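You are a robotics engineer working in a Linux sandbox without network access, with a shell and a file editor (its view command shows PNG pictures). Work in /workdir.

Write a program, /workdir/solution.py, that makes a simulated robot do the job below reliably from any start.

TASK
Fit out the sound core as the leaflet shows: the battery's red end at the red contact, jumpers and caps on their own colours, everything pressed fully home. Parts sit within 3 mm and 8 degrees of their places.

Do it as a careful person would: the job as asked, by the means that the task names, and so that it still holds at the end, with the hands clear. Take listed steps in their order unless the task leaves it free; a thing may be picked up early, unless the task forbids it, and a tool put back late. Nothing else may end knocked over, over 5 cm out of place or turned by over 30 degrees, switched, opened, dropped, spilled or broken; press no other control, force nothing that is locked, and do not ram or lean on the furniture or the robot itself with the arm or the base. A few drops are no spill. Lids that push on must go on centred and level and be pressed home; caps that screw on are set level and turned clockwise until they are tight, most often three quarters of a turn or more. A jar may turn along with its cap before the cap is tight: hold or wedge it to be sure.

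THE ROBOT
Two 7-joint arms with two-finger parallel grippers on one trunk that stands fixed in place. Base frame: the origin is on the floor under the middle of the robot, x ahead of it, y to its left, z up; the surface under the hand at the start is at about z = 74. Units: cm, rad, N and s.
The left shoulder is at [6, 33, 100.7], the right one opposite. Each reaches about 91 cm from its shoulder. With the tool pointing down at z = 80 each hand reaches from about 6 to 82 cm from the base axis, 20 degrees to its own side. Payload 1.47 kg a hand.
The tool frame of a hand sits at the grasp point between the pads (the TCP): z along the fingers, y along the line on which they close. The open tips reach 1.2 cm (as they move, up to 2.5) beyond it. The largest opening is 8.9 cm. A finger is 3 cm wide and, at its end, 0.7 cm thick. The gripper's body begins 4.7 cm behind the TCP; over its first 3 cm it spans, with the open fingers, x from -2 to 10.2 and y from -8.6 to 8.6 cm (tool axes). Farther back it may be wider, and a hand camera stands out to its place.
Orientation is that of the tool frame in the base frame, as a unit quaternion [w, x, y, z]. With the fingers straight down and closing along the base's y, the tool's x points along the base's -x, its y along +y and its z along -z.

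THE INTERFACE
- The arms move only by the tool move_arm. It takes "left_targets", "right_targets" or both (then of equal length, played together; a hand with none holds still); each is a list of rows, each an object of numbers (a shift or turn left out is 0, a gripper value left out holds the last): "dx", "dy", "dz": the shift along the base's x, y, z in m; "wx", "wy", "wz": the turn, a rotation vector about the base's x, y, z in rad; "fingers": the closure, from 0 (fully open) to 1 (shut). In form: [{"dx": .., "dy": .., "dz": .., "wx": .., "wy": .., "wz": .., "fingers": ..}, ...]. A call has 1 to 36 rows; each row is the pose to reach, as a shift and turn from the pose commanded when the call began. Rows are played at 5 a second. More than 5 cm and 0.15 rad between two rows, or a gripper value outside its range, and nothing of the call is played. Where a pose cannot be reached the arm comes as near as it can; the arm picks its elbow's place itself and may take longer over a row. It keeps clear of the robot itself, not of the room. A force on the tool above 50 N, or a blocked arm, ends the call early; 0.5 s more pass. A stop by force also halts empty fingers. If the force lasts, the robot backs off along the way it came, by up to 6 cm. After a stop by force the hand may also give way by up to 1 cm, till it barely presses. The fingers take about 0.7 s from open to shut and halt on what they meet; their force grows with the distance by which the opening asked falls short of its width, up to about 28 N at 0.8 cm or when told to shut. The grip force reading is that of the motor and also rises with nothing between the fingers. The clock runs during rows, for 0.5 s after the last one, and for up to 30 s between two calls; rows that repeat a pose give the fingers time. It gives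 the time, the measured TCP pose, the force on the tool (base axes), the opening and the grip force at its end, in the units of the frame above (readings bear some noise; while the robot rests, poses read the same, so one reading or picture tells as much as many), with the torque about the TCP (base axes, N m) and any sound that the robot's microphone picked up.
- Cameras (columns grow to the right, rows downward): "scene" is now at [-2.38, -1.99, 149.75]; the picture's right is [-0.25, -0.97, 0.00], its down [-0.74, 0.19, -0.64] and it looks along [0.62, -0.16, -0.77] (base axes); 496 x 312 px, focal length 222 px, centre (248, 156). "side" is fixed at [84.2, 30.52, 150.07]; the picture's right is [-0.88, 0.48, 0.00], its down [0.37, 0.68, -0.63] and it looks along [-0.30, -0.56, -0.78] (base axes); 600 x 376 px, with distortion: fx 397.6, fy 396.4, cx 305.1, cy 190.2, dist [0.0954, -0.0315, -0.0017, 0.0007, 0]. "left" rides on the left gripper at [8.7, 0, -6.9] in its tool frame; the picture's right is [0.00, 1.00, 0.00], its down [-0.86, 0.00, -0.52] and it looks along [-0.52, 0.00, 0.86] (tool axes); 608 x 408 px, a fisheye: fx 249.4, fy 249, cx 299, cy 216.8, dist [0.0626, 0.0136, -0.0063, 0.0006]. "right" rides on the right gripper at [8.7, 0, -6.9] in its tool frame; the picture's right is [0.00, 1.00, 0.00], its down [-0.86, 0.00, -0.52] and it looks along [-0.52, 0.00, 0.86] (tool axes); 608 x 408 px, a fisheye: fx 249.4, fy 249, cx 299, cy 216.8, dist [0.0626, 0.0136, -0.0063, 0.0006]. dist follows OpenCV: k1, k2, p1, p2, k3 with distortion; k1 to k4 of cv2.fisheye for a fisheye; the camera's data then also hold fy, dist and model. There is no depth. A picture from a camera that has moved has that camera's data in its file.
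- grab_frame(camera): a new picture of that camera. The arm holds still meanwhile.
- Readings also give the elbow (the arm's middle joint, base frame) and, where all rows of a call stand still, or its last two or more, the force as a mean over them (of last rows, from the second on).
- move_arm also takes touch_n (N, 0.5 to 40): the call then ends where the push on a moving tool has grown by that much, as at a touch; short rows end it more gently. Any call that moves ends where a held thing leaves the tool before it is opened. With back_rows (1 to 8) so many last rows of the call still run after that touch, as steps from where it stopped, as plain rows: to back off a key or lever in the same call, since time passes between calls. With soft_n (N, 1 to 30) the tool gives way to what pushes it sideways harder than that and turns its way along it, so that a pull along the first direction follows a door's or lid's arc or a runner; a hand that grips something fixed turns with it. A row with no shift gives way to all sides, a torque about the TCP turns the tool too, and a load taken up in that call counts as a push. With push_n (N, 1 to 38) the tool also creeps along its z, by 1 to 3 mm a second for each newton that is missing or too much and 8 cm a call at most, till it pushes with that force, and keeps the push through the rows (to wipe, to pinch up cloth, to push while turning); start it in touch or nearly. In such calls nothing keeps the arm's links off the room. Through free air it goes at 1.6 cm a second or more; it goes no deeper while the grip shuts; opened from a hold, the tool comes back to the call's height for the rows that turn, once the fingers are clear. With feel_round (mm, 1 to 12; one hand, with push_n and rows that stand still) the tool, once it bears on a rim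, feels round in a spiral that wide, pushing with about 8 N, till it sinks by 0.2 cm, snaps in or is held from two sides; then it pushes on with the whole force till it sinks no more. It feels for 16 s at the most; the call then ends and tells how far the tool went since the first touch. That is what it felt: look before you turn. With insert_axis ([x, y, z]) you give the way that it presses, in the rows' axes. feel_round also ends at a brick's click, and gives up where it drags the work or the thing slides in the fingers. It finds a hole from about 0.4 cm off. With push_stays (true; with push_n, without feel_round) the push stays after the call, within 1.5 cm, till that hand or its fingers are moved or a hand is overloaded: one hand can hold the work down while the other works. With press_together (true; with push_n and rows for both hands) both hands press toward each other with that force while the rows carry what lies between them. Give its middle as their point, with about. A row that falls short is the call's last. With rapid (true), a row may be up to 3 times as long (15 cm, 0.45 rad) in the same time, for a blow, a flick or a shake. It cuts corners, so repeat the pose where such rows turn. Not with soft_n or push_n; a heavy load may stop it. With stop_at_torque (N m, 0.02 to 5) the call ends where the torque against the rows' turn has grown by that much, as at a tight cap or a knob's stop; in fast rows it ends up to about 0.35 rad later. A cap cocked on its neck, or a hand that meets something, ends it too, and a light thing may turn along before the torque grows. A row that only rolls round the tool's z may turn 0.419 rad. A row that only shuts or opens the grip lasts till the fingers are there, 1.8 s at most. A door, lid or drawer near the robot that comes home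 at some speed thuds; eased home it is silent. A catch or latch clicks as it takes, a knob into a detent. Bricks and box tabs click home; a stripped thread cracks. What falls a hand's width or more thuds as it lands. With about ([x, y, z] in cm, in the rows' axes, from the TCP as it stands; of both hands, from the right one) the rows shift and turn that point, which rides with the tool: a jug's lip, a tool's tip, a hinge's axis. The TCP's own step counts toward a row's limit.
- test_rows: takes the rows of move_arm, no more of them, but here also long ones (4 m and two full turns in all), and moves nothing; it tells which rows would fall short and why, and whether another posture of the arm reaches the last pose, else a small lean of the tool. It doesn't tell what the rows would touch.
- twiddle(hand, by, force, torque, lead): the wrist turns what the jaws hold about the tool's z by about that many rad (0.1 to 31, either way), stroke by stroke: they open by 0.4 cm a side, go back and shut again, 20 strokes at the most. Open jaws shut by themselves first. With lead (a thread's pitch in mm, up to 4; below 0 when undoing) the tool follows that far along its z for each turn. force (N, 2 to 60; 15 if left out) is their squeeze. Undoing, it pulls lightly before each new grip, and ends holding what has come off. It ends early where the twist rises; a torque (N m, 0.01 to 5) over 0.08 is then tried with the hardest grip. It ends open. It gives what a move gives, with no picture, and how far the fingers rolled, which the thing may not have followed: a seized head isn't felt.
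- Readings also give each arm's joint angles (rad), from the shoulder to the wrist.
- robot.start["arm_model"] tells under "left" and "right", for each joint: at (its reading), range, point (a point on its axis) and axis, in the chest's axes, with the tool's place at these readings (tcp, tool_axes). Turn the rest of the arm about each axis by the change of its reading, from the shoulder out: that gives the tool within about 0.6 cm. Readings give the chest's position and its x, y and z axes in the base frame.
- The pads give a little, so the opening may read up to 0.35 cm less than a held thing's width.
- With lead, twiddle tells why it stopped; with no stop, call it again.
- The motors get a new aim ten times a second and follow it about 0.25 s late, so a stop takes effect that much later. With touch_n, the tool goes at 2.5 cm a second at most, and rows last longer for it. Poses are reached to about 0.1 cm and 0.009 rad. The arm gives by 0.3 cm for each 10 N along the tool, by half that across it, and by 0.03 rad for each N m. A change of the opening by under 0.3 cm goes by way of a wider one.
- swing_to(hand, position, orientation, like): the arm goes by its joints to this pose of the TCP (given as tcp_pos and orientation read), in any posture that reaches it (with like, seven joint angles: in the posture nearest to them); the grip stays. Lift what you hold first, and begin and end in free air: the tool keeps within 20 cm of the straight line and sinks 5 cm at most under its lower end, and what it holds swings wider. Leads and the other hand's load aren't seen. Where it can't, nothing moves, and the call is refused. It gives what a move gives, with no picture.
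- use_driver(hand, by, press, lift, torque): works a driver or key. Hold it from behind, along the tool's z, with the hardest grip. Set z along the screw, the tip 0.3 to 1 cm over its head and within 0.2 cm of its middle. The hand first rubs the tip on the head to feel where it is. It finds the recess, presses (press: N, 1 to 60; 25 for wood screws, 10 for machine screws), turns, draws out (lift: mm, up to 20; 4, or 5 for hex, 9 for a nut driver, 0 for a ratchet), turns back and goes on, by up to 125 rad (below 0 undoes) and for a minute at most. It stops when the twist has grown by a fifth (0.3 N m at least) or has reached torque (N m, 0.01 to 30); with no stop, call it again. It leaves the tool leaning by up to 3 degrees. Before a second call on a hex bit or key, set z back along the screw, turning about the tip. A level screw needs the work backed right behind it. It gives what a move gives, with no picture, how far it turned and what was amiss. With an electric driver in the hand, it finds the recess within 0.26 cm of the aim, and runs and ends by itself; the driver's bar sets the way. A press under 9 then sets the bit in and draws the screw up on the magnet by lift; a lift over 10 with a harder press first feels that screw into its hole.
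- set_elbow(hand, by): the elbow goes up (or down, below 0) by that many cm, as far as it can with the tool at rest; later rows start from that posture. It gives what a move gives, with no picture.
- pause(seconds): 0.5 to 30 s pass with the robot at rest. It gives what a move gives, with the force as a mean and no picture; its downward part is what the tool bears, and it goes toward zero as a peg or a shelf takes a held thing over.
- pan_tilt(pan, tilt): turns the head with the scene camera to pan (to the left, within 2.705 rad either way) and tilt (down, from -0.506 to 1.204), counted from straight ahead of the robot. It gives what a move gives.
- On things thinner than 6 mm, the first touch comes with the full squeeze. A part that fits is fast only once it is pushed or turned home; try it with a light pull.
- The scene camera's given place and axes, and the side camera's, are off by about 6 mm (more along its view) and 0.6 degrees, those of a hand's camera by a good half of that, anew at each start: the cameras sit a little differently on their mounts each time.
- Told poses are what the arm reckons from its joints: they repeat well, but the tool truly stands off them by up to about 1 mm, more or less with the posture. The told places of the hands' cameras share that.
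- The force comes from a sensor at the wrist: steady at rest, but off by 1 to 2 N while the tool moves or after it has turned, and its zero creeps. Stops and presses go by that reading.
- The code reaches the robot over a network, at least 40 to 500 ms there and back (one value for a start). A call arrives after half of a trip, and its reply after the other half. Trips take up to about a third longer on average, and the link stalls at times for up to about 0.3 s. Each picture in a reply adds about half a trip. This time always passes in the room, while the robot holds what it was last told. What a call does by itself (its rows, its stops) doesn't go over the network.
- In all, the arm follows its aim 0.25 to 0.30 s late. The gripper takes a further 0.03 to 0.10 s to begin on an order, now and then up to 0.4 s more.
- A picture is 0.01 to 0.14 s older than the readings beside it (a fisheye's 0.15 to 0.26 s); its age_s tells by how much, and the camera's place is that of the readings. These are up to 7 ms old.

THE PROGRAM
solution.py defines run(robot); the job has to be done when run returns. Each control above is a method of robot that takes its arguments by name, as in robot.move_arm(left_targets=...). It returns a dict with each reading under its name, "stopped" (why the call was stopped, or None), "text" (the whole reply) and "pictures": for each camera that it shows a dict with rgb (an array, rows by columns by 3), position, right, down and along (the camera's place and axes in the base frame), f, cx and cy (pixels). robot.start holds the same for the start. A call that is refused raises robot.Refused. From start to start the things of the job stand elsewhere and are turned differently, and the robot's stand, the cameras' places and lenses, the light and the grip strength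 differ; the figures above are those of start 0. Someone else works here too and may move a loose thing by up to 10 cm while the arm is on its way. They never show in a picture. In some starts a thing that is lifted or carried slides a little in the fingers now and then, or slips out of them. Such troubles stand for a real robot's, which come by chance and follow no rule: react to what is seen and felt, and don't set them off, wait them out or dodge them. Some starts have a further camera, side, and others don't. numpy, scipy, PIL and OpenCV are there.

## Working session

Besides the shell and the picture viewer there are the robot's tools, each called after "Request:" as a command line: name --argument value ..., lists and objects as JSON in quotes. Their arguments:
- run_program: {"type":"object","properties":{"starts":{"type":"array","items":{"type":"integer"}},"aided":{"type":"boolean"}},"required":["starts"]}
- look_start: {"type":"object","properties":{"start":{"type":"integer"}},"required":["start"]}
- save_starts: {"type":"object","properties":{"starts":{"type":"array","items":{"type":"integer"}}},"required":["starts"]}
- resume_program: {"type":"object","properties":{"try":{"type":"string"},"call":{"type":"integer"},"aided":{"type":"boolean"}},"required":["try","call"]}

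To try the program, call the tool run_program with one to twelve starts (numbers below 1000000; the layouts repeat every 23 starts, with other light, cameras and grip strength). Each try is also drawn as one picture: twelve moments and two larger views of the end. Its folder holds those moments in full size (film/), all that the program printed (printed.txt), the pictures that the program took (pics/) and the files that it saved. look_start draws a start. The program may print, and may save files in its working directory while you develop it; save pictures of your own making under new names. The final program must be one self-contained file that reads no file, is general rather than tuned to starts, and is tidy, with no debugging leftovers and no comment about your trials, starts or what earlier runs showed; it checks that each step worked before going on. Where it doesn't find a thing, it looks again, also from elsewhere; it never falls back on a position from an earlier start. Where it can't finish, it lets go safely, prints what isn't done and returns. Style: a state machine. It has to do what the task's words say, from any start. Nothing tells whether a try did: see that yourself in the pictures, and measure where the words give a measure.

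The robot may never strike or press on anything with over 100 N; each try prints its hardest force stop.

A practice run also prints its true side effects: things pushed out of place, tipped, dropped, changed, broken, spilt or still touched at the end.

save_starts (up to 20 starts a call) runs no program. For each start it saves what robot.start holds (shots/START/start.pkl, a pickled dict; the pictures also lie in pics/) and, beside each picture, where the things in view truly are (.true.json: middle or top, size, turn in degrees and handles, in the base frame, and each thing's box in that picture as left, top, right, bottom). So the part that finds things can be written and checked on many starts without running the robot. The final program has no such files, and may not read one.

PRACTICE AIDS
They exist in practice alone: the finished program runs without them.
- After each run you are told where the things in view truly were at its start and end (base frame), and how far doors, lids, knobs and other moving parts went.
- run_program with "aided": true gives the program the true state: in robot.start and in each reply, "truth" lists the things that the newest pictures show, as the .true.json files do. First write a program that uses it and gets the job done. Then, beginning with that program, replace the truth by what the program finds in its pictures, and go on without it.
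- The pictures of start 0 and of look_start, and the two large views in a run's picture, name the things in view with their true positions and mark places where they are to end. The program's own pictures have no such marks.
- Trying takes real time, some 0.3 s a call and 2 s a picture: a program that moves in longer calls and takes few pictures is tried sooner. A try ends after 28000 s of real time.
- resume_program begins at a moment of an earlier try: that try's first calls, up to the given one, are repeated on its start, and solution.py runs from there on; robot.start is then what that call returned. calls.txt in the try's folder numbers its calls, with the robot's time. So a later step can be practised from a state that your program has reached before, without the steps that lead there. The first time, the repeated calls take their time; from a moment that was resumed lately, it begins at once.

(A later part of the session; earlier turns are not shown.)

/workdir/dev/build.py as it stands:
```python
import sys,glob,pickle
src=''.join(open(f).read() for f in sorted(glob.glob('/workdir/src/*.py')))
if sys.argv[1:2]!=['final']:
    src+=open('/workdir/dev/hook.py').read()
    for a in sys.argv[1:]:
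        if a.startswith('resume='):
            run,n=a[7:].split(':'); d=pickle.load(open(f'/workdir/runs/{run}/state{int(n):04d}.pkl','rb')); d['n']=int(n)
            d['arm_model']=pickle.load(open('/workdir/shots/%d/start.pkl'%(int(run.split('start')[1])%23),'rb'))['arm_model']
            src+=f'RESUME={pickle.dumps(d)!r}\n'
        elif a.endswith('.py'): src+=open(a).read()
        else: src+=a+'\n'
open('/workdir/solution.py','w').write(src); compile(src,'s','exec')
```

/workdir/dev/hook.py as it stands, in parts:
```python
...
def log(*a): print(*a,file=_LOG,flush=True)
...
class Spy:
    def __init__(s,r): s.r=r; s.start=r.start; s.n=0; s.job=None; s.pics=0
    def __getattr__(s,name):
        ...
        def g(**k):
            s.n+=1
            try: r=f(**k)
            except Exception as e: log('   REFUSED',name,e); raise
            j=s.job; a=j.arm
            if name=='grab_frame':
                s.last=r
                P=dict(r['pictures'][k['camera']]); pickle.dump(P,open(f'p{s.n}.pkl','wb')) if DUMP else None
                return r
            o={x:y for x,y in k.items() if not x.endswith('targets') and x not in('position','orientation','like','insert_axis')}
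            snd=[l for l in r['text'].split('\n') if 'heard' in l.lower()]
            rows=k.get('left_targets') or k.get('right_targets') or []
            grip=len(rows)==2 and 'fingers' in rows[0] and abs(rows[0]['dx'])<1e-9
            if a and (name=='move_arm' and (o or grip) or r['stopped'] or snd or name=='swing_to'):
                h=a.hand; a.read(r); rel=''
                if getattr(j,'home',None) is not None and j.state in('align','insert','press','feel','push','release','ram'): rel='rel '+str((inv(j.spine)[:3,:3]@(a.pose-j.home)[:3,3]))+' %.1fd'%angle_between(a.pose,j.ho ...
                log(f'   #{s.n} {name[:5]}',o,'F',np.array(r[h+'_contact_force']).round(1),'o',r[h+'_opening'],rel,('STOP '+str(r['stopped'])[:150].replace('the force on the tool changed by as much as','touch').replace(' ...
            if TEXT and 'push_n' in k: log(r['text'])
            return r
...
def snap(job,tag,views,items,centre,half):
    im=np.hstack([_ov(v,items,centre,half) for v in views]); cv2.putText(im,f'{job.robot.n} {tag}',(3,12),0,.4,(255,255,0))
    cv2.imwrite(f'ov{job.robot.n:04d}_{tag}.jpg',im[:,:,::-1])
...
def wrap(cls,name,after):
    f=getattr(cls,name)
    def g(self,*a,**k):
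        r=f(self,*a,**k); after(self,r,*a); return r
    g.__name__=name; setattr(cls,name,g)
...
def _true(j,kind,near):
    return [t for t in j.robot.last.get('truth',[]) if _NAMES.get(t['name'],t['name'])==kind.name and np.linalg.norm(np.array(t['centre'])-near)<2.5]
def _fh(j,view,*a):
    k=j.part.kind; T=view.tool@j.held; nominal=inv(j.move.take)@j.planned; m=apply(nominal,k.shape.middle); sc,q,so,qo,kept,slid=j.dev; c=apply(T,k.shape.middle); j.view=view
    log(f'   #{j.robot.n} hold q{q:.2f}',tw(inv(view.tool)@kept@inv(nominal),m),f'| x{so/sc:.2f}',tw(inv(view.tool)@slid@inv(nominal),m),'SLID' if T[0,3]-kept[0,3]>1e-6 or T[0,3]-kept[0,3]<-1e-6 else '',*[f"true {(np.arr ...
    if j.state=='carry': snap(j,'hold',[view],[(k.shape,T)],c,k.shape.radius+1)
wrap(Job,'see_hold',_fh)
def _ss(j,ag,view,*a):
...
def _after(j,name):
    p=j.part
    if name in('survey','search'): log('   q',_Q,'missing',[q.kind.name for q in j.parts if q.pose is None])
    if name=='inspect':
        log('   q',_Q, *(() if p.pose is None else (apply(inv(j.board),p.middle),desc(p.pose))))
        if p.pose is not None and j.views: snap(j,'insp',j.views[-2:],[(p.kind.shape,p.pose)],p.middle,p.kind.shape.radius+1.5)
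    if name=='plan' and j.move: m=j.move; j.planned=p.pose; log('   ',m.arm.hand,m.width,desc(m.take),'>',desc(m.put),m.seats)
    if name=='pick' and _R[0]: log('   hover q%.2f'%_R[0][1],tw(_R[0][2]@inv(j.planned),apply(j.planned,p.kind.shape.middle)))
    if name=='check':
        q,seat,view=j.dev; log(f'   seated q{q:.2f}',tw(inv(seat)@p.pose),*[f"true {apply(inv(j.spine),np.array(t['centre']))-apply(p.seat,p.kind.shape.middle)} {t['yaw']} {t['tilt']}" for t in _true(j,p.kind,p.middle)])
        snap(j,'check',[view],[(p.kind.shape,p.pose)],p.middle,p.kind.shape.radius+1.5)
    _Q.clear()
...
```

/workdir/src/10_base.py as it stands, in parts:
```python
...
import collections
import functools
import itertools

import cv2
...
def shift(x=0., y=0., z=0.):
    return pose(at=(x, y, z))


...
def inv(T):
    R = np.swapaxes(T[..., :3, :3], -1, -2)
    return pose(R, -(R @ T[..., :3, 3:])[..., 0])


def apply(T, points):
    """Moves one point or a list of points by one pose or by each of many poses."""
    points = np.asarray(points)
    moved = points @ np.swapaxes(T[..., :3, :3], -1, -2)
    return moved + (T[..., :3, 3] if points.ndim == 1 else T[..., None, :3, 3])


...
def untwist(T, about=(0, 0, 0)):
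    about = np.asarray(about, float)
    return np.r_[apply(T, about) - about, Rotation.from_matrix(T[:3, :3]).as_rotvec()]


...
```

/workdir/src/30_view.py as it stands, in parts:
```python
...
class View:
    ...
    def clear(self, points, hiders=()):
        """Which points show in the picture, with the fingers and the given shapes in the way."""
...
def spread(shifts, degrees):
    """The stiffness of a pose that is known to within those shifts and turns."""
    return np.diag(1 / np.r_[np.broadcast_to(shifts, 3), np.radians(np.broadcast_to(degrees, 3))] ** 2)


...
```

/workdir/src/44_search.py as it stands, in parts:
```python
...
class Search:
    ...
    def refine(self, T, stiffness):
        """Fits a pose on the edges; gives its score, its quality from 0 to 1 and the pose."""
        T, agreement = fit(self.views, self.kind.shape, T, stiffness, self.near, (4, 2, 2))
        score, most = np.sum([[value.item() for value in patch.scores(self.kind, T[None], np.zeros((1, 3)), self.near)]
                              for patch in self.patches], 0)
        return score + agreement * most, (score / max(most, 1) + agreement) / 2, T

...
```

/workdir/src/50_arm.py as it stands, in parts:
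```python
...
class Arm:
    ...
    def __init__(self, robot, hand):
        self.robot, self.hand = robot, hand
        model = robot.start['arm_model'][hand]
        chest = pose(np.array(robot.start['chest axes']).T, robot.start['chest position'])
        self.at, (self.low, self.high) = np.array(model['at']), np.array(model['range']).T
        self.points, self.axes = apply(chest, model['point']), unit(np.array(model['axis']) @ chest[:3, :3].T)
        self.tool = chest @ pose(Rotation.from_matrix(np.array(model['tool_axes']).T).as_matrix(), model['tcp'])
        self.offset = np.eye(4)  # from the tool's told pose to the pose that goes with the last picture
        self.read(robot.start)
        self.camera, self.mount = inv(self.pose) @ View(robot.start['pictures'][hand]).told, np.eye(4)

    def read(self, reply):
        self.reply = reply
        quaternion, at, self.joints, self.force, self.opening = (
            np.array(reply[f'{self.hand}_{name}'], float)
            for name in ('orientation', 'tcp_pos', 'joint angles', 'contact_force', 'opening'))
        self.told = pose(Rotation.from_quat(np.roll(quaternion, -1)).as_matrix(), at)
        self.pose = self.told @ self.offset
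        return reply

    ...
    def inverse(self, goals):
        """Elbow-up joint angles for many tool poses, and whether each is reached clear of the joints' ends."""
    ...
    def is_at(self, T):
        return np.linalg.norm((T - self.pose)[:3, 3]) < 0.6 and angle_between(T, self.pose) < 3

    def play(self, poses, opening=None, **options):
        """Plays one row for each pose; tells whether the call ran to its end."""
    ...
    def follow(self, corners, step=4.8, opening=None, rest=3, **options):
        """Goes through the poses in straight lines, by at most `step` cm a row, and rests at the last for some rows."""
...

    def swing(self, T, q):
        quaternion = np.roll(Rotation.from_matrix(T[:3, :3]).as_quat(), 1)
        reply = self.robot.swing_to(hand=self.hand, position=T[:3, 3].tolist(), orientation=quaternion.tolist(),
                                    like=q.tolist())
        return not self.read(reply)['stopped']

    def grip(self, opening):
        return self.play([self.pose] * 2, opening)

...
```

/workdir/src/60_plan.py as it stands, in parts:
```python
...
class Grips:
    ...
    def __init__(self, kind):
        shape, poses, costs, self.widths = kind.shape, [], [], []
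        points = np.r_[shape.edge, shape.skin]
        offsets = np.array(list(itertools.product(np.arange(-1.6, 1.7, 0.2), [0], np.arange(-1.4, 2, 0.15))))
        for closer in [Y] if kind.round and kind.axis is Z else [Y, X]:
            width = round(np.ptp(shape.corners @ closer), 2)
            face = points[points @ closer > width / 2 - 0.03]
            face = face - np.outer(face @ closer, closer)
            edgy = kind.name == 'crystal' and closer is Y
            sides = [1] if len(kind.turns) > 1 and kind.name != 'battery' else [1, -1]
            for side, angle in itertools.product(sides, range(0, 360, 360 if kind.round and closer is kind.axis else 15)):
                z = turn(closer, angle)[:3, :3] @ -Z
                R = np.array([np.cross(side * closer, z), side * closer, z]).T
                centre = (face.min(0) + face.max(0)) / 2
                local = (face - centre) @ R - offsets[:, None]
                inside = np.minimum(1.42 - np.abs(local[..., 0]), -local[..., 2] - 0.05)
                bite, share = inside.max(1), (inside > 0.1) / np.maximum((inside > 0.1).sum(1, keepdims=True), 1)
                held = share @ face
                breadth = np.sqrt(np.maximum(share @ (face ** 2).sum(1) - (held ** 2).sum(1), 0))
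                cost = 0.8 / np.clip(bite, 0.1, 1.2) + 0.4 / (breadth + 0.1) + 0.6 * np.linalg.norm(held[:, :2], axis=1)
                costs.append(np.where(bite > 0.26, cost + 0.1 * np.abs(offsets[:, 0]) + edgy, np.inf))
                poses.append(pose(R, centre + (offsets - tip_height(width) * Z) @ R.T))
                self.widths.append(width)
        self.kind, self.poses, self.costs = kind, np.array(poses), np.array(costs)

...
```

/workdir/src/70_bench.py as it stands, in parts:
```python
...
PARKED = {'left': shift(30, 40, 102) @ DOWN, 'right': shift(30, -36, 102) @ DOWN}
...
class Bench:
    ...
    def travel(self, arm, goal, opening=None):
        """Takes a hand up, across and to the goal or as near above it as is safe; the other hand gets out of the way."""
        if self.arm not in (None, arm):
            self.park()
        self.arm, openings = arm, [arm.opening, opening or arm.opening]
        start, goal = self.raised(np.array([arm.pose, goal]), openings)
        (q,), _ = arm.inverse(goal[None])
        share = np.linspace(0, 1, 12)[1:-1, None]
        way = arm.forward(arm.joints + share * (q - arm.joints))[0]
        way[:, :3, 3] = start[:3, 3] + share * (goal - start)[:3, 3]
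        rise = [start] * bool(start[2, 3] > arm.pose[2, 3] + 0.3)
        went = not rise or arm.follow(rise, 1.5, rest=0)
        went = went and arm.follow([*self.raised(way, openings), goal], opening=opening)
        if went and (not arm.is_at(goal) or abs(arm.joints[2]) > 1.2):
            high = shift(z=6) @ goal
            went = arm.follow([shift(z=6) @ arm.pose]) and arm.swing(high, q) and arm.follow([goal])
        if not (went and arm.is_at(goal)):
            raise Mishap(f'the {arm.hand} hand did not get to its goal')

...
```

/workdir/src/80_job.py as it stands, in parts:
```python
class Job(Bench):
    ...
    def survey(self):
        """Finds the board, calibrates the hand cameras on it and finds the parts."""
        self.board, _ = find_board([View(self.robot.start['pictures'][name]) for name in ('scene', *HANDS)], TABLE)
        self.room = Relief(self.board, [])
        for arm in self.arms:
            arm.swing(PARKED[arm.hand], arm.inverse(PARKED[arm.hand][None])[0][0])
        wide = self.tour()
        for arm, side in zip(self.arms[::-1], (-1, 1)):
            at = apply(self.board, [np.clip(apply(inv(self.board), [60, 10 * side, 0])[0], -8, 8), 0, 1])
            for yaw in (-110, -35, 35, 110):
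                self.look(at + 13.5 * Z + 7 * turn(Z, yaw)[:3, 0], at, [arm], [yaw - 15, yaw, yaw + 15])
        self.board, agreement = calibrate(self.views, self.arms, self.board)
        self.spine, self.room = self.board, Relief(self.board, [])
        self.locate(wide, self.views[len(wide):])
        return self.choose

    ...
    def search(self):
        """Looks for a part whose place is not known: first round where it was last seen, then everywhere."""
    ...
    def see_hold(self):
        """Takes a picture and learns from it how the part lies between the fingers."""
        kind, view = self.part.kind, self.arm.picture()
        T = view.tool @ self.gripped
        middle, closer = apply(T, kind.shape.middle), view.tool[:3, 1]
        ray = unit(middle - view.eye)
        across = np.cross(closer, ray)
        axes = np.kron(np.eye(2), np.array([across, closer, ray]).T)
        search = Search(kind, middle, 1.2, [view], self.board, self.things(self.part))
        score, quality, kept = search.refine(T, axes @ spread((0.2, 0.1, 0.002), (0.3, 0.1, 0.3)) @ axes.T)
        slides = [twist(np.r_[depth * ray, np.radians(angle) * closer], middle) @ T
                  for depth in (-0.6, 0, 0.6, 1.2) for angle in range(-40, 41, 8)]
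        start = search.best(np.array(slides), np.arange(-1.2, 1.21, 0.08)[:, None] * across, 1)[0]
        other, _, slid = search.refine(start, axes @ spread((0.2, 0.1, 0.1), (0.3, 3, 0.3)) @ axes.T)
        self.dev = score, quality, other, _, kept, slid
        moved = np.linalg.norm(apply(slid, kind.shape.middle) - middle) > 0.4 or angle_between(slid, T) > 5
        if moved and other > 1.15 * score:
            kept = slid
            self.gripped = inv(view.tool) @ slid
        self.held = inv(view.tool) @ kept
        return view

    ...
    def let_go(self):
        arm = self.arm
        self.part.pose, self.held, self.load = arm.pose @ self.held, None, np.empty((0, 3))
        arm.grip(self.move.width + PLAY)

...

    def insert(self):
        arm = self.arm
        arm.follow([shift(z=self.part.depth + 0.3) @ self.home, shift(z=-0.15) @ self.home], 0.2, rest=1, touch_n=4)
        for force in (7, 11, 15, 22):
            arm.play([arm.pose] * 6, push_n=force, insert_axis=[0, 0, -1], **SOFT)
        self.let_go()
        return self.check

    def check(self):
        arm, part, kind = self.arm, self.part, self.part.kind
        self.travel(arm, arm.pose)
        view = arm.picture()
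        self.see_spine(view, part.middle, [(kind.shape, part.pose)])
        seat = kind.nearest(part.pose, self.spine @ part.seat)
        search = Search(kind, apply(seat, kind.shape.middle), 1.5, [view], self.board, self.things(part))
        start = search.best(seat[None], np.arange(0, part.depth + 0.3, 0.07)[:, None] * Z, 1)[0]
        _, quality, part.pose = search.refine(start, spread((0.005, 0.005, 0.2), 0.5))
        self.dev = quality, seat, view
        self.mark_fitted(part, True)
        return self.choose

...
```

```bash
cd /workdir && python - <<'E'
p='src/50_arm.py'; s=open(p).read()
s=s.replace("""        self.reply = reply
""","""        self.reply = reply
        self.sounds += re.findall(r'snap|pop', ''.join(re.findall(r'heard:.*', reply['text'])))
""")
s=s.replace("""        self.read(robot.start)
        self.camera,""","""        self.sounds = []
        self.read(robot.start)
        self.camera,""")
a=s.index("    def swing("); b=s.index("    def grip(")
s=s[:a]+'''    def swing(self, T):
        """Goes to a pose by the joints, into the elbow-up posture; tells whether it did."""
        quaternion = np.roll(Rotation.from_matrix(T[:3, :3]).as_quat(), 1)
        try:
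            reply = self.robot.swing_to(hand=self.hand, position=T[:3, 3].tolist(), orientation=quaternion.tolist(),
                                        like=self.inverse(T[None])[0][0].tolist())
        except self.robot.Refused:
            return False
        return not self.read(reply)['stopped']

    def raise_elbow(self):
        with contextlib.suppress(self.robot.Refused):
            self.read(self.robot.set_elbow(hand=self.hand, by=25))

    def push(self, force, **options):
        """Presses straight down with that force and gives way to the sides."""
        return self.play([self.pose] * 6, push_n=force, insert_axis=[0, 0, -1], **(options or {'soft_n': 2}))

'''+s[b:]
open(p,'w').write(s)
p='src/10_base.py'; s=open(p).read()
s=s.replace("import functools\nimport itertools\n","import contextlib\nimport functools\nimport itertools\nimport re\n"); open(p,'w').write(s)
p='src/70_bench.py'; s=open(p).read()
s=s.replace("""        if went and (not arm.is_at(goal) or abs(arm.joints[2]) > 1.2):
            high = shift(z=6) @ goal
            went = arm.follow([shift(z=6) @ arm.pose]) and arm.swing(high, q) and arm.follow([goal])
""","""        if went and (not arm.is_at(goal) or abs(arm.joints[2]) > 0.9):
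            arm.raise_elbow()
            went = arm.follow([goal])
        if went and not arm.is_at(goal):
            went = arm.follow([shift(z=8) @ arm.pose]) and arm.swing(shift(z=8) @ goal) and arm.follow([goal])
""")
open(p,'w').write(s)
p='src/60_plan.py'; s=open(p).read()
s=s.replace("for closer in [Y] if kind.round and kind.axis is Z else [Y, X]:","for closer in [Y] if kind.axis is Z and len(kind.turns) > 4 else [Y, X]:")
s=s.replace("            edgy = kind.name == 'crystal' and closer is Y\n","").replace(" + edgy","")
open(p,'w').write(s)
p='src/80_job.py'; s=open(p).read()
s=s.replace("arm.swing(PARKED[arm.hand], arm.inverse(PARKED[arm.hand][None])[0][0])","arm.swing(PARKED[arm.hand])")
a=s.index("        score, quality, kept = search.refine"); b=s.index("        self.held = inv(view.tool) @ kept")
s=s[:a]+"""        score, quality, kept = search.refine(T, axes @ spread((0.2, 0.1, 0.002), (0.3, 0.1, 0.3)) @ axes.T)
        self.dev = quality
"""+s[b:]
a=s.index("    def insert(self)"); b=s.index("    def check(self)")
s=s[:a]+"""    def insert(self):
        arm = self.arm
        arm.sounds.clear()
        arm.follow([shift(z=self.part.depth + 0.25) @ self.home], 0.3, rest=0, touch_n=4)
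        arm.follow([shift(z=-0.1) @ self.home], 0.1, rest=1, touch_n=3)
        for force in (5, 7, 9, 11, 13, 16, 20):
            if 'snap' not in arm.sounds:
                arm.push(force)
        if 'snap' not in arm.sounds:
            arm.follow([shift(z=0.4) @ arm.pose], 0.05, touch_n=2)
            arm.push(8)
            arm.push(28)
        self.let_go()
        return self.check

"""+s[b:]
open(p,'w').write(s)
p='dev/hook.py'; s=open(p).read()
a=s.index('def _fh('); b=s.index("wrap(Job,'see_hold'")
s=s[:a]+'''def _dump(j,view,tag,**k):
    pickle.dump(dict(pic=j.robot.last['pictures'][j.arm.hand],mount=j.arm.mount,camera=j.arm.camera,opening=view.opening,step=j.parts.index(j.part),board=j.board,spine=j.spine,
        fitted=[p.fitted for p in j.parts],poses=[p.pose for p in j.parts],truth=j.robot.last.get('truth'),**k),open(f'd{j.robot.n:04d}_{tag}.pkl','wb'))
def _fh(j,view,*a):
    k=j.part.kind; T=view.tool@j.held; nominal=j.gripped; m=apply(nominal,k.shape.middle); c=apply(T,k.shape.middle); _dump(j,view,j.state,gripped=j.gripped)
    log(f'   #{j.robot.n} hold q{j.dev:.2f}',untwist(j.held@inv(nominal),m)[:3],*[f"true {(np.array(t['centre'])-apply(view.tool,m))@view.tool[:3,:3]} {t['tilt']}" for t in _true(j,k,c)])
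    if j.state=='carry': snap(j,'hold',[view],[(k.shape,T)],c,k.shape.radius+1)
'''+s[b:]
s=s.replace("q,seat,view=j.dev;","q,seat,view=j.dev; _dump(j,view,'check');")
s=s.replace("s.r=r; s.start=r.start;","s.r=r; s.Refused=r.Refused; s.start=r.start;")
s=s.replace("h=a.hand; a.read(r); rel=''","h=a.hand; keep=a.sounds[:]; a.read(r); a.sounds[:]=keep; rel=''")
s=s.replace("or name=='swing_to'):","or name in('swing_to','set_elbow')):")
s=s.replace("                log(f'   #{s.n} {name[:5]}'","                if name in('swing_to','set_elbow'): rel=f'q {_q[0]} > {a.joints}'\n                log(f'   #{s.n} {name[:5]}'")
s=s.replace("            s.n+=1\n","            s.n+=1; _q=[s.job.arm and s.job.arm.joints]\n")
s=s.replace("('STOP '+str(r['stopped'])[:150].replace('the force on the tool changed by as much as','touch').replace('stopped in ',''))","('TOUCH' if 'touch was asked' in r['stopped'] else 'STOP '+r['stopped'][:200])")
open(p,'w').write(s)
E
python dev/build.py; cat > dev/lg.sh <<'E'
#!/bin/bash
sed -e 's/  */ /g; s/\[ /[/g; s/ \]/]/g; s/move_ //; s/np.float64//g' -e "s/'//g; s/, soft_n: 2//; s/ real=[0-9]*//; s/\([^0-9]\)0\./\1./g; s/ (left hand)//; s/ (right hand)//; s/heard: //g; s/{push_n: \([0-9]*\)}/P\1/; s/{touch_n: \([0-9]*\)}/T\1/; s/{} /G /; s/-\.\([] ]\)/.\1/g" "$@"
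E
```

```text
(no output)
```

Request:
run_program --starts '[2,7,10,12,22,5]' --aided true

```text
start 2: the program ran to its end; ended at 542 s after 245 calls; force stops 0; side effects: none; picture: runs/013_start2/film.png
truly, at the start (base frame, cm): speaker middle [57.0, 23.3, 76.4], turned 4.0 degrees; lens block middle [66.5, -40.4, 75.3], turned 82.0 degrees; copper light module middle [65.6, -4.6, 76.3], turned -141.0 degrees; purple crystal middle [50.3, -6.3, 76.4], turned 176.0 degrees; crystal cage middle [56.9, -30.5, 77.0], turned 148.0 degrees; green battery middle [50.1, 14.9, 76.0], turned 82.0 degrees; battery clip middle [45.2, 5.0, 75.1], turned 49.0 degrees; battery clip middle [67.5, 23.7, 76.2], turned -14.0 degrees; sound card middle [52.6, -23.3, 76.0], turned -178.0 degrees; red jumper middle [69.4, 5.1, 76.1], turned 117.0 degrees; white jumper middle [74.7, 0.8, 75.0], turned -176.0 degrees; cutoff pin middle [61.8, 20.8, 76.1], turned -70.0 degrees; switch block middle [73.7, 11.0, 75.9], turned -60.0 degrees; orange button cap middle [66.1, -24.5, 75.7], turned 58.0 degrees; blue button cap middle [64.1, -30.0, 75.7], turned -51.0 degrees; core spine middle [60.8, -5.2, 76.2], turned -90.0 degrees
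truly, at the end (base frame, cm): speaker middle [60.6, 8.6, 77.0], turned -90.0 degrees; lens block middle [66.5, -40.4, 75.3], turned 82.0 degrees; copper light module middle [65.6, -4.6, 76.3], turned -141.0 degrees; purple crystal middle [50.3, -6.3, 76.4], turned 176.0 degrees; crystal cage middle [56.9, -30.5, 77.0], turned 148.0 degrees; green battery middle [60.7, 3.9, 76.6], turned -89.0 degrees; battery clip middle [60.7, 2.0, 76.8], turned 91.0 degrees; battery clip middle [60.7, 5.8, 76.8], turned -90.0 degrees; sound card middle [60.8, -2.7, 76.7], turned -89.0 degrees; red jumper middle [60.8, -1.3, 78.0], turned 91.0 degrees; white jumper middle [60.8, -4.1, 78.0], turned 90.0 degrees; cutoff pin middle [49.2, 9.2, 75.8], turned 34.0 degrees; switch block middle [60.8, -9.9, 76.9], turned -89.0 degrees; orange button cap middle [66.1, -24.5, 75.7], turned 58.0 degrees; blue button cap middle [64.1, -30.0, 75.7], turned -51.0 degrees; core spine middle [60.8, -5.3, 76.2], turned -89.0 degrees
Trying again: the fingers did not close on the switch block.
Trying again: the fingers did not close on the cutoff pin.
Trying again: the right hand did not get to its goal.
~~~~~~^^^^^^^^^^^^^^^^^^^^^^^^^^^^^^^^^^^
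  File "solution.py", line 927, in play
    return not self.read(self.robot.move_arm(**{self.hand + '_targets': rows}, **options))['stopped']
                         ~~~~~~~~~~~~~~~~~~~^^^^^^^^^^^^^^^^^^^^^^^^^^^^^^^^^^^^^^^^^^^^^
  File "solution.py", line 1470, in g
    try: r=f(**k)
           ~^^^^^
           ~~~~~~~~~~~~^^
Refused: row 1 steps farther than a row can; nothing moved

start 7: the program ran to its end; ended at 461 s after 219 calls; force stops 0; side effects: none; picture: runs/013_start7/film.png
truly, at the start (base frame, cm): speaker middle [65.9, 27.6, 75.3], turned 104.0 degrees; lens block middle [54.3, -48.5, 75.3], turned -168.0 degrees; copper light module middle [60.6, -46.7, 75.2], turned -175.0 degrees; purple crystal middle [65.0, -27.2, 76.4], turned 43.0 degrees; crystal cage middle [73.5, -45.8, 75.9], turned -157.0 degrees; green battery middle [46.8, 8.8, 74.9], turned 75.0 degrees; battery clip middle [68.8, 16.0, 76.2], turned 70.0 degrees; battery clip middle [63.8, 8.5, 76.2], turned -141.0 degrees; sound card middle [61.0, -36.2, 76.0], turned 0.0 degrees; red jumper middle [70.4, 4.7, 76.1], turned 77.0 degrees; white jumper middle [72.4, -6.6, 76.1], turned -148.0 degrees; cutoff pin middle [75.1, -30.3, 75.0], turned 148.0 degrees; switch block middle [45.3, -2.7, 75.1], turned 120.0 degrees; orange button cap middle [56.8, -29.1, 75.7], turned -80.0 degrees; blue button cap middle [48.9, -39.2, 75.7], turned -11.0 degrees; core spine middle [60.8, -10.2, 76.2], turned -90.0 degrees
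truly, at the end (base frame, cm): speaker middle [60.6, 3.6, 77.0], turned 91.0 degrees; lens block middle [54.3, -48.5, 75.3], turned -168.0 degrees; copper light module middle [60.6, -46.7, 75.2], turned -175.0 degrees; purple crystal middle [65.0, -27.2, 76.4], turned 43.0 degrees; crystal cage middle [73.5, -45.8, 75.9], turned -157.0 degrees; green battery middle [60.7, -1.0, 76.7], turned -88.0 degrees; battery clip middle [52.4, -0.2, 76.2], turned -120.0 degrees; battery clip middle [60.7, 0.9, 76.8], turned 92.0 degrees; sound card middle [61.0, -36.2, 76.0], turned 0.0 degrees; red jumper middle [70.6, 4.9, 76.1], turned 80.0 degrees; white jumper middle [72.4, -6.6, 76.1], turned -148.0 degrees; cutoff pin middle [75.1, -30.3, 75.0], turned 148.0 degrees; switch block middle [45.3, -2.7, 75.1], turned 120.0 degrees; orange button cap middle [56.8, -29.1, 75.7], turned -80.0 degrees; blue button cap middle [48.9, -39.2, 75.7], turned -11.0 degrees; core spine middle [60.8, -10.2, 76.2], turned -89.0 degrees
Trying again: the left hand did not get to its goal.
~~~~~~^^^^^^^^^^^^^^^^^^^^^^^^^^^^^^^^^^^
  File "solution.py", line 927, in play
    return not self.read(self.robot.move_arm(**{self.hand + '_targets': rows}, **options))['stopped']
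                         ~~~~~~~~~~~~~~~~~~~^^^^^^^^^^^^^^^^^^^^^^^^^^^^^^^^^^^^^^^^^^^^^
  File "solution.py", line 1470, in g
    try: r=f(**k)
           ~^^^^^
           ~~~~~~~~~~~~^^
Refused: row 1 steps farther than a row can; nothing moved

start 10: the program ran to its end; ended at 764 s after 398 calls; force stops 0; side effects: none; picture: runs/013_start10/film.png
truly, at the start (base frame, cm): speaker middle [65.3, 32.0, 76.4], turned -136.0 degrees; lens block middle [62.6, -18.4, 76.4], turned -134.0 degrees; copper light module middle [54.1, 8.0, 76.3], turned 151.0 degrees; purple crystal middle [50.9, -39.1, 75.3], turned 151.0 degrees; crystal cage middle [59.1, -23.0, 77.0], turned 80.0 degrees; green battery middle [54.3, 19.6, 76.0], turned 71.0 degrees; battery clip middle [69.7, 6.1, 76.2], turned -41.0 degrees; battery clip middle [47.6, 26.2, 75.4], turned -47.0 degrees; sound card middle [71.2, 23.9, 76.0], turned -161.0 degrees; red jumper middle [73.9, 32.4, 75.0], turned -96.0 degrees; white jumper middle [64.6, 15.5, 76.1], turned 17.0 degrees; cutoff pin middle [71.9, 1.1, 76.1], turned -137.0 degrees; switch block middle [70.6, -38.5, 75.1], turned 134.0 degrees; orange button cap middle [53.4, -10.1, 75.7], turned 41.0 degrees; blue button cap middle [54.9, -27.1, 75.7], turned -24.0 degrees; core spine middle [60.8, -0.2, 76.2], turned -90.0 degrees
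truly, at the end (base frame, cm): speaker middle [61.0, 13.6, 77.0], turned 89.0 degrees; lens block middle [60.6, -14.3, 77.0], turned -90.0 degrees; copper light module middle [60.7, -12.1, 76.9], turned -91.0 degrees; purple crystal middle [60.7, -8.8, 77.0], turned -93.0 degrees; crystal cage middle [60.7, -8.8, 77.7], turned 148.0 degrees; green battery middle [61.0, 9.0, 76.6], turned -91.0 degrees; battery clip middle [61.0, 7.1, 76.8], turned -91.0 degrees; battery clip middle [61.0, 10.9, 76.8], turned 89.0 degrees; sound card middle [60.9, 2.4, 76.7], turned -91.0 degrees; red jumper middle [60.9, 3.8, 78.0], turned -91.0 degrees; white jumper middle [60.9, 1.0, 78.0], turned -91.0 degrees; cutoff pin middle [60.8, -1.4, 77.1], turned 162.0 degrees; switch block middle [60.8, -4.8, 76.9], turned -91.0 degrees; orange button cap middle [60.8, -3.7, 77.9], turned -6.0 degrees; blue button cap middle [60.8, -5.9, 77.9], turned 65.0 degrees
Trying again: the left hand did not get to its goal.

start 12: the program ran to its end; ended at 735 s after 383 calls; force stops 0; side effects: none; picture: runs/013_start12/film.png
truly, at the start (base frame, cm): speaker middle [51.0, 1.0, 76.4], turned -163.0 degrees; lens block middle [55.8, 3.0, 76.4], turned 58.0 degrees; copper light module middle [55.2, -20.6, 76.3], turned 129.0 degrees; purple crystal middle [49.0, -7.2, 76.4], turned -72.0 degrees; crystal cage middle [59.8, -20.1, 77.0], turned -17.0 degrees; green battery middle [47.2, 18.6, 74.9], turned -89.0 degrees; battery clip middle [55.4, 9.5, 76.2], turned -125.0 degrees; battery clip middle [51.9, 20.1, 76.2], turned -59.0 degrees; sound card middle [56.7, 34.9, 75.7], turned -59.0 degrees; red jumper middle [66.5, 18.4, 76.1], turned -132.0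 degrees; white jumper middle [72.4, 11.4, 76.1], turned 47.0 degrees; cutoff pin middle [72.2, -14.6, 76.1], turned -33.0 degrees; switch block middle [70.6, -19.4, 76.2], turned -108.0 degrees; orange button cap middle [34.6, -17.7, 74.6], turned -150.0 degrees; blue button cap middle [60.8, -39.7, 74.6], turned 20.0 degrees; core spine middle [60.8, -0.2, 76.2], turned -90.0 degrees
truly, at the end (base frame, cm): speaker middle [61.0, 13.6, 77.0], turned 89.0 degrees; lens block middle [60.7, -14.3, 77.0], turned 90.0 degrees; copper light module middle [60.7, -12.1, 76.9], turned -90.0 degrees; purple crystal middle [60.7, -8.8, 77.0], turned -89.0 degrees; crystal cage middle [60.8, -8.8, 77.7], turned 44.0 degrees; green battery middle [61.0, 9.0, 76.6], turned -90.0 degrees; battery clip middle [61.0, 7.1, 76.8], turned -90.0 degrees; battery clip middle [61.0, 10.9, 76.8], turned -91.0 degrees; sound card middle [60.9, 2.4, 76.7], turned -91.0 degrees; red jumper middle [60.9, 3.8, 78.0], turned -91.0 degrees; white jumper middle [60.9, 1.0, 78.0], turned -92.0 degrees; cutoff pin middle [60.9, -1.4, 77.1], turned -135.0 degrees; switch block middle [60.8, -4.8, 76.8], turned -91.0 degrees; orange button cap middle [60.9, -3.7, 77.9], turned 180.0 degrees; blue button cap middle [60.8, -5.9, 77.9], turned 109.0 degrees

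start 22: the program ran to its end; ended at 711 s after 379 calls; force stops 0; side effects: none; picture: runs/013_start22/film.png
truly, at the start (base frame, cm): speaker middle [70.3, -0.9, 76.4], turned 94.0 degrees; lens block middle [69.8, -36.5, 76.4], turned 102.0 degrees; copper light module middle [53.2, -35.7, 76.3], turned 12.0 degrees; purple crystal middle [49.2, -23.2, 76.4], turned 86.0 degrees; crystal cage middle [53.6, -22.3, 77.0], turned -53.0 degrees; green battery middle [50.3, 11.7, 76.0], turned 160.0 degrees; battery clip middle [67.9, 2.4, 76.2], turned -114.0 degrees; battery clip middle [46.9, 4.0, 75.1], turned -103.0 degrees; sound card middle [46.1, -10.5, 74.9], turned -135.0 degrees; red jumper middle [57.0, -0.3, 76.1], turned -63.0 degrees; white jumper middle [62.5, -2.0, 76.1], turned 42.0 degrees; cutoff pin middle [61.9, -52.6, 76.1], turned 76.0 degrees; switch block middle [75.7, -51.6, 75.1], turned -109.0 degrees; orange button cap middle [41.5, -47.0, 74.6], turned 29.0 degrees; blue button cap middle [51.0, -48.7, 75.7], turned 100.0 degrees; core spine middle [60.8, -20.2, 76.2], turned -90.0 degrees
truly, at the end (base frame, cm): speaker middle [61.1, -6.4, 77.0], turned 89.0 degrees; lens block middle [60.7, -34.3, 77.0], turned -90.0 degrees; copper light module middle [60.7, -32.1, 76.9], turned 90.0 degrees; purple crystal middle [60.8, -28.8, 77.0], turned 149.0 degrees; crystal cage middle [60.8, -28.8, 77.7], turned 15.0 degrees; green battery middle [61.0, -11.0, 76.7], turned -90.0 degrees; battery clip middle [61.0, -9.1, 76.8], turned -91.0 degrees; battery clip middle [61.0, -12.9, 76.8], turned -91.0 degrees; sound card middle [60.9, -17.6, 76.7], turned -91.0 degrees; red jumper middle [60.9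, -16.2, 78.0], turned -91.0 degrees; white jumper middle [60.9, -19.0, 78.0], turned 89.0 degrees; cutoff pin middle [60.9, -21.4, 77.1], turned 2.0 degrees; switch block middle [60.8, -24.8, 76.9], turned -91.0 degrees; orange button cap middle [60.8, -23.7, 77.9], turned 133.0 degrees; blue button cap middle [60.8, -25.9, 78.0], turned -156.0 degrees; core spine middle [60.9, -20.2, 76.2], turned -91.0 degrees

start 5: the program ran to its end; ended at 756 s after 384 calls; force stops 0; side effects: none; picture: runs/013_start5/film.png
truly, at the start (base frame, cm): speaker middle [69.6, 12.4, 76.4], turned 158.0 degrees; lens block middle [50.9, -30.6, 75.3], turned 54.0 degrees; copper light module middle [49.0, -43.5, 75.2], turned -100.0 degrees; purple crystal middle [53.9, -20.5, 76.4], turned 52.0 degrees; crystal cage middle [67.0, -37.6, 77.0], turned 7.0 degrees; green battery middle [64.3, 4.7, 76.0], turned 125.0 degrees; battery clip middle [73.4, 23.3, 75.1], turned 82.0 degrees; battery clip middle [50.4, -8.0, 75.1], turned -26.0 degrees; sound card middle [77.3, -16.2, 76.0], turned 12.0 degrees; red jumper middle [69.8, 22.0, 74.6], turned -91.0 degrees; white jumper middle [70.5, 0.0, 76.1], turned -167.0 degrees; cutoff pin middle [77.1, 2.9, 76.1], turned 153.0 degrees; switch block middle [55.8, -4.2, 76.2], turned -72.0 degrees; orange button cap middle [55.9, -36.9, 75.7], turned 59.0 degrees; blue button cap middle [61.5, -38.7, 75.7], turned 155.0 degrees; core spine middle [65.8, -15.2, 76.2], turned -90.0 degrees
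truly, at the end (base frame, cm): speaker middle [66.0, -1.4, 77.0], turned 89.0 degrees; lens block middle [65.6, -29.3, 77.0], turned 89.0 degrees; copper light module middle [65.7, -27.1, 76.9], turned -91.0 degrees; purple crystal middle [65.7, -23.8, 77.0], turned 144.0 degrees; crystal cage middle [65.7, -23.8, 77.7], turned 89.0 degrees; green battery middle [66.0, -6.0, 76.6], turned -91.0 degrees; battery clip middle [66.0, -4.1, 76.8], turned 89.0 degrees; battery clip middle [66.0, -7.9, 76.8], turned 89.0 degrees; sound card middle [65.9, -12.6, 76.7], turned -91.0 degrees; red jumper middle [65.9, -11.2, 78.0], turned 89.0 degrees; white jumper middle [65.9, -14.0, 78.0], turned -91.0 degrees; cutoff pin middle [65.8, -16.4, 77.1], turned 107.0 degrees; switch block middle [65.8, -19.8, 76.9], turned -91.0 degrees; orange button cap middle [65.8, -18.7, 77.9], turned 149.0 degrees; blue button cap middle [65.8, -20.9, 77.9], turned -117.0 degrees
```

```bash
cd /workdir/runs; cat > /workdir/dev/snd.py <<'E'
import sys,re
for f in sys.argv[1:]:
    out=[];st=''
    for l in open(f+'/log.txt'):
        m=re.match(r'(\w+) \[(.*?)\] #',l)
        if m:
            st=m[1]
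            if st=='insert': out.append([m[2][:6].strip()+':'])
        if st in('insert','press','release') and l.startswith('   #'):
            z=re.search(r'rel \[\s*(\S+)\s+(\S+)\s+([^\]\s]+)',l); f_=re.search(r"(push|touch)_n': (\d+)",l); h=re.search('heard: (.*)',l)
            tag=(f_[1][0].upper()+f_[2]) if f_ else 'G'
            if tag in('T3',) or h or (tag in('T2','T4') and 'TOUCH' in l) or tag=='P28': out[-1].append(f"{tag}@{float(z[3]):.2f}".replace('0.','.')+('='+h[1].replace('snap','S').replace(', ','') if h else ''))
    print(f[4:],' '.join(o[0]+','.join(o[1:]) for o in out))
E
python /workdir/dev/snd.py 013_start*; grep -h 'set_e\|swing\|REFU\|STOP' 013_start{2,7,10}/log.txt | /workdir/dev/lg.sh | cut -c1-230 | head -40
```

```text
start10 speake:T3@-.03,P28@-.10 batter:T3@.68,P13@.02=S clip:T3@.04=S clip:T3@-.01=S sound:T3@.06=S switch:T3@-.02=S red ju:T3@.05=S white:T3@.07=S cutoff:T3@.64,P9@.08=S orange:T3@.14,P11@.03=S blue c:T3@.11,P9@.02=S crysta:T3@.01,P28@-.19 light:T3@.45,P28@-.32 lens:T3@-.03,P28@-.12 cage:T3@-.07=S
start12 speake:T3@-.01,P28@-.08 batter:T3@.67,P13@.01=S clip:T3@-.01=S clip:T3@.01,P5@-.05=S sound:T3@.09,P5@.01=S switch:T3@-.03=S red ju:T3@.04=S white:T3@.05=S cutoff:T3@.63,P9@.13=S orange:T3@.19,P9@.05=S blue c:T3@.19,P11@.02=Spop crysta:T3@.47,P28@-.26 light:T3@.04,P28@-.09 lens:T3@.04,P28@-.04 cage:T3@.51,P7@-.12=S
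start2 speake:T3@-.04,P28@-.15 batter:T3@.73,P13@.05=S clip:T3@.00=S clip:T3@.05=S sound:T3@.11=S switch:T3@-.02,P5@-.10=S red ju:T3@.03=S white:T3@-.04=S
start22 speake:T3@-.08,P28@-.16 batter:T3@.60,P11@.03=S clip:T3@-.02=S clip:T3@.01=S sound:T3@.02=S switch:T3@-.07=S red ju:T3@.08=S white:T3@.10=S cutoff:T3@.70,P11@.08=S orange:T3@.24,P11@.05=Spop blue c:T3@.21=S crysta:T3@.01,P28@-.19 light:T3@-.00,P28@-.22 lens:T3@.01,P28@-.05 cage:T3@-.00,P5@-.12=S
start5 speake:T3@-.01,P28@-.09 batter:T3@.70,P13@-.01=S clip:T3@.07=S clip:T3@.05,P5@-.06=S sound:T3@.15=S switch:T3@-.02=S red ju:T3@.04=S white:T3@.12=S cutoff:T3@.54,P9@.01=S orange:T3@.26,P11@.13=S blue c:T3@.22,P11@.07=S crysta:T3@-.02,P28@-.23 light:T3@-.07,P28@-.17 lens:T3@.04,P28@-.05 cage:T3@.05,P5@-.05=S
start7 speake:T3@-.08,P28@-.16 batter:T3@.60,P28@.13 clip:T3@1.06,P9@-.00=SS
 #4 set_e {hand: left, by: 25} F [-.5 -.3 -.3] o 8.89 q [-.84 -.32 1.66 2.48 -.02 .34 .89] > [-.87 -.25 1.67 2.48 -.21 .35 1.03] 
 #8 set_e {hand: left, by: 25} F [-.4 -.1 -.3] o 8.89 q [-.62 -.39 1.29 2.6 -.06 .48 1.25] > [-.37 -.21 1. 2.58 -.44 .53 1.53] 
 #12 set_e {hand: left, by: 25} F [-.3 -.3 -.1] o 8.89 q [-.58 -.16 .96 2.53 -.48 .7 1.8] > [-.58 -.16 .96 2.53 -.48 .7 1.8] 
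 #23 set_e {hand: right, by: 25} F [-.6 2.2 .9] o 8.89 q [-.74 -.27 1.46 2.48 -.28 .57 1.48] > [-.69 -.17 1.4 2.47 -.45 .6 1.61] 
 #27 set_e {hand: right, by: 25} F [-.6 2. .7] o 8.89 q [-.76 -.24 1.22 2.52 -.34 .7 1.77] > [-.5 -.14 .97 2.51 -.49 .75 1.89] 
 #43 set_e {hand: right, by: 25} F [-1.4 1.1 2.6] o 8.89 q [-.27 .82 .96 1.55 -.64 1.31 .47] > [.07 .62 .46 1.58 -.26 1.18 .25] 
 #75 T2 F [. .2 .7] o 2.59 rel [.03 .12 -.07] .7d STOP stopped in row 8: the force on the tool changed by as much as was asked; the commanded pose now lies on the rows line, as far along as the tool got
 #94 T3 F [.5 -.2 .2] o 1.75 rel [. .05 .73] .3d STOP stopped in row 16: the force on the tool changed by as much as was asked; the commanded pose now lies on the rows line, as far along as the tool got
 #114 T3 F [.2 -.1 .5] o 2.73 rel [-.07 -.04 .] .3d STOP stopped in row 20: the force on the tool changed by as much as was asked; the commanded pose now lies on the rows line, as far along as the tool got snap
 #130 T3 F [-.5 .2 -.9] o 2.69 rel [.01 .02 .05] .1d STOP stopped in row 19: the force on the tool changed by as much as was asked; the commanded pose now lies on the rows line, as far along as the tool got snap
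 #145 T3 F [. . -1.2] o 2.42 rel [-.04 -.05 .11] .1d STOP stopped in row 9: the force on the tool changed by as much as was asked; the commanded pose now lies on the rows line, as far along as the tool got snap
 #190 T3 F [.1 . .4] o 1.19 rel [. .04 .03] .4d STOP stopped in row 10: the force on the tool changed by as much as was asked; the commanded pose now lies on the rows line, as far along as the tool got snap
 #205 T3 F [1.3 -.2 .3] o 1.61 rel [-.05 .06 -.04] .4d STOP stopped in row 12: the force on the tool changed by as much as was asked; the commanded pose now lies on the rows line, as far along as the tool got snap
 #231 set_e {hand: right, by: 25} F [.4 1.2 -2.9] o 1.96 q [-1.87 -.87 2.52 2.03 -.19 -.7 .61] > [-2.13 -.78 2.88 2.04 .03 -.69 .2] 
 #238 set_e {hand: right, by: 25} F [-.5 -.6 2.2] o 1.4 q [-2.3 -1.32 2.05 .52 -2.04 -1.44 2.46] > [-2.3 -1.32 2.05 .52 -2.04 -1.44 2.46] 
 REFUSED swing_to it found no way there; nothing moved
 REFUSED move_arm row 1 steps farther than a row can; nothing moved
 #5 set_e {hand: left, by: 25} F [.4 .3 .5] o 8.87 q [-.98 -.46 1.86 2.33 .2 .42 .81] > [-1.56 -.17 2.42 2.31 -.5 .47 1.31] 
 #9 set_e {hand: left, by: 25} F [.9 .8 .5] o 8.87 q [-1.68 .23 2.24 2.63 -1.02 .47 1.43] > [-1.68 .23 2.24 2.62 -1.02 .47 1.43] 
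 #13 set_e {hand: left, by: 25} F [1. 1. .7] o 8.87 q [-1.81 .33 2.23 2.64 -1.05 .72 1.76] > [-2.04 .26 2.45 2.65 -.96 .64 1.7] 
 #17 set_e {hand: left, by: 25} F [.4 .6 1.2] o 8.87 q [-2.09 -.44 2.28 1.95 .29 .78 .59] > [-2.22 -.39 2.44 1.96 .17 .77 .68] 
 #21 set_e {hand: left, by: 25} F [. 1. 1.5] o 8.87 q [-2.13 -.56 2.5 1.69 .24 .89 .85] > [-2.29 -.52 2.7 1.7 .09 .87 .94] 
 #25 set_e {hand: left, by: 25} F [-.1 .7 .8] o 8.87 q [-2.08 -.87 2.49 1.19 .35 1.13 1.02] > [-2.41 -.77 3.05 1.21 -.11 1.1 1.24] 
 #29 set_e {hand: left, by: 25} F [-.3 .2 2.1] o 8.87 q [-1.82 .99 2.61 1.75 -.56 2.23 .64] > [-2.81 .65 2.84 1.81 -.19 1.95 .01] 
 #32 set_e {hand: right, by: 25} F [-.3 .5 1.5] o 8.87 q [-.56 -.34 1.18 2.62 -.16 .48 1.3] > [-.45 -.27 1.06 2.61 -.32 .5 1.41] 
 #36 set_e {hand: right, by: 25} F [-.4 .2 1.4] o 8.87 q [-.68 -.28 1.03 2.6 -.33 .63 1.65] > [-.46 -.21 .8 2.59 -.47 .66 1.75] 
 #52 set_e {hand: right, by: 25} F [-.8 .7 1.7] o 8.87 q [-.24 .8 .92 1.55 -.6 1.29 .45] > [.18 .6 .31 1.58 -.17 1.17 .19] 
 #60 set_e {hand: left, by: 25} F [-.1 .6 1.4] o 8.87 q [-2.03 -.85 2.38 1.39 .41 1.19 -1.32] > [-2.22 -.75 2.68 1.4 .17 1.14 -1.18] 
 #64 set_e {hand: left, by: 25} F [-.5 .3 1.6] o 8.87 q [-2.15 -.91 2.44 1.2 .52 1.39 -.31] > [-2.35 -.82 2.79 1.22 .25 1.32 -.17] 
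 #68 set_e {hand: left, by: 25} F [-.4 .3 1.8] o 8.87 q [-2.15 -.81 2.48 1.36 .62 1.28 .58] > [-2.45 -.72 2.93 1.37 .29 1.19 .75] 
 #72 set_e {hand: left, by: 25} F [.6 . 1.9] o 8.87 q [-2.02 -.82 2.39 1.46 .79 1.05 1.81] > [-2.21 -.72 2.68 1.48 .55 .95 1.93] 
 #77 set_e {hand: left, by: 25} F [.1 .5 .8] o 3.17 q [-2.5 -.7 2.43 1.64 .54 .99 -1.58] > [-2.76 -.61 2.77 1.66 .27 .93 -1.42] 
 #84 set_e {hand: left, by: 25} F [-.5 .2 .] o 2.59 q [-2.15 -.75 2.46 1.51 .52 1.06 -1.39] > [-2.45 -.64 2.88 1.53 .19 .99 -1.21] 
 #98 T2 F [.1 .3 1.7] o 2.59 rel [. .06 -.08] 1.2d STOP stopped in row 5: the force on the tool changed by as much as was asked; the commanded pose now lies on the rows line, as far along as the tool got
 #104 set_e {hand: left, by: 25} F [.5 .1 .] o 3.2 q [-2.17 -.73 2.49 1.56 .53 1. -1.41] > [-2.52 -.63 2.95 1.58 .17 .92 -1.2] 
 #108 set_e {hand: left, by: 25} F [.1 .3 .2] o 8.87 q [-2.13 .86 2.63 1.78 -.45 2.1 .42] > [-2.83 .66 2.84 1.82 -.19 1.94 .01] 
 #121 T3 F [. .3 .1] o 1.76 rel [-.06 .01 .6] .4d STOP stopped in row 17: the force on the tool changed by as much as was asked; the commanded pose now lies on the rows line, as far along as the tool got
 #129 T2 F [-.3 -.6 1.] o 1.76 rel [-.03 .06 .16] .9d STOP stopped in row 8: the force on the tool changed by as much as was asked; the commanded pose now lies on the rows line, as far along as the tool got
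 #139 set_e {hand: left, by: 25} F [.3 -.3 1.3] o 3.31 q [-2.25 -.8 2.46 1.47 .53 1.06 .78] > [-2.48 -.7 2.8 1.49 .25 .99 .93] 
 #147 set_e {hand: left, by: 25} F [-.1 . -.5] o 2.68 q [-1.91 -1.03 2.02 1.39 .93 1.29 -1.49] > [-2.33 -.72 2.77 1.43 .28 1.05 -1.18] 
```

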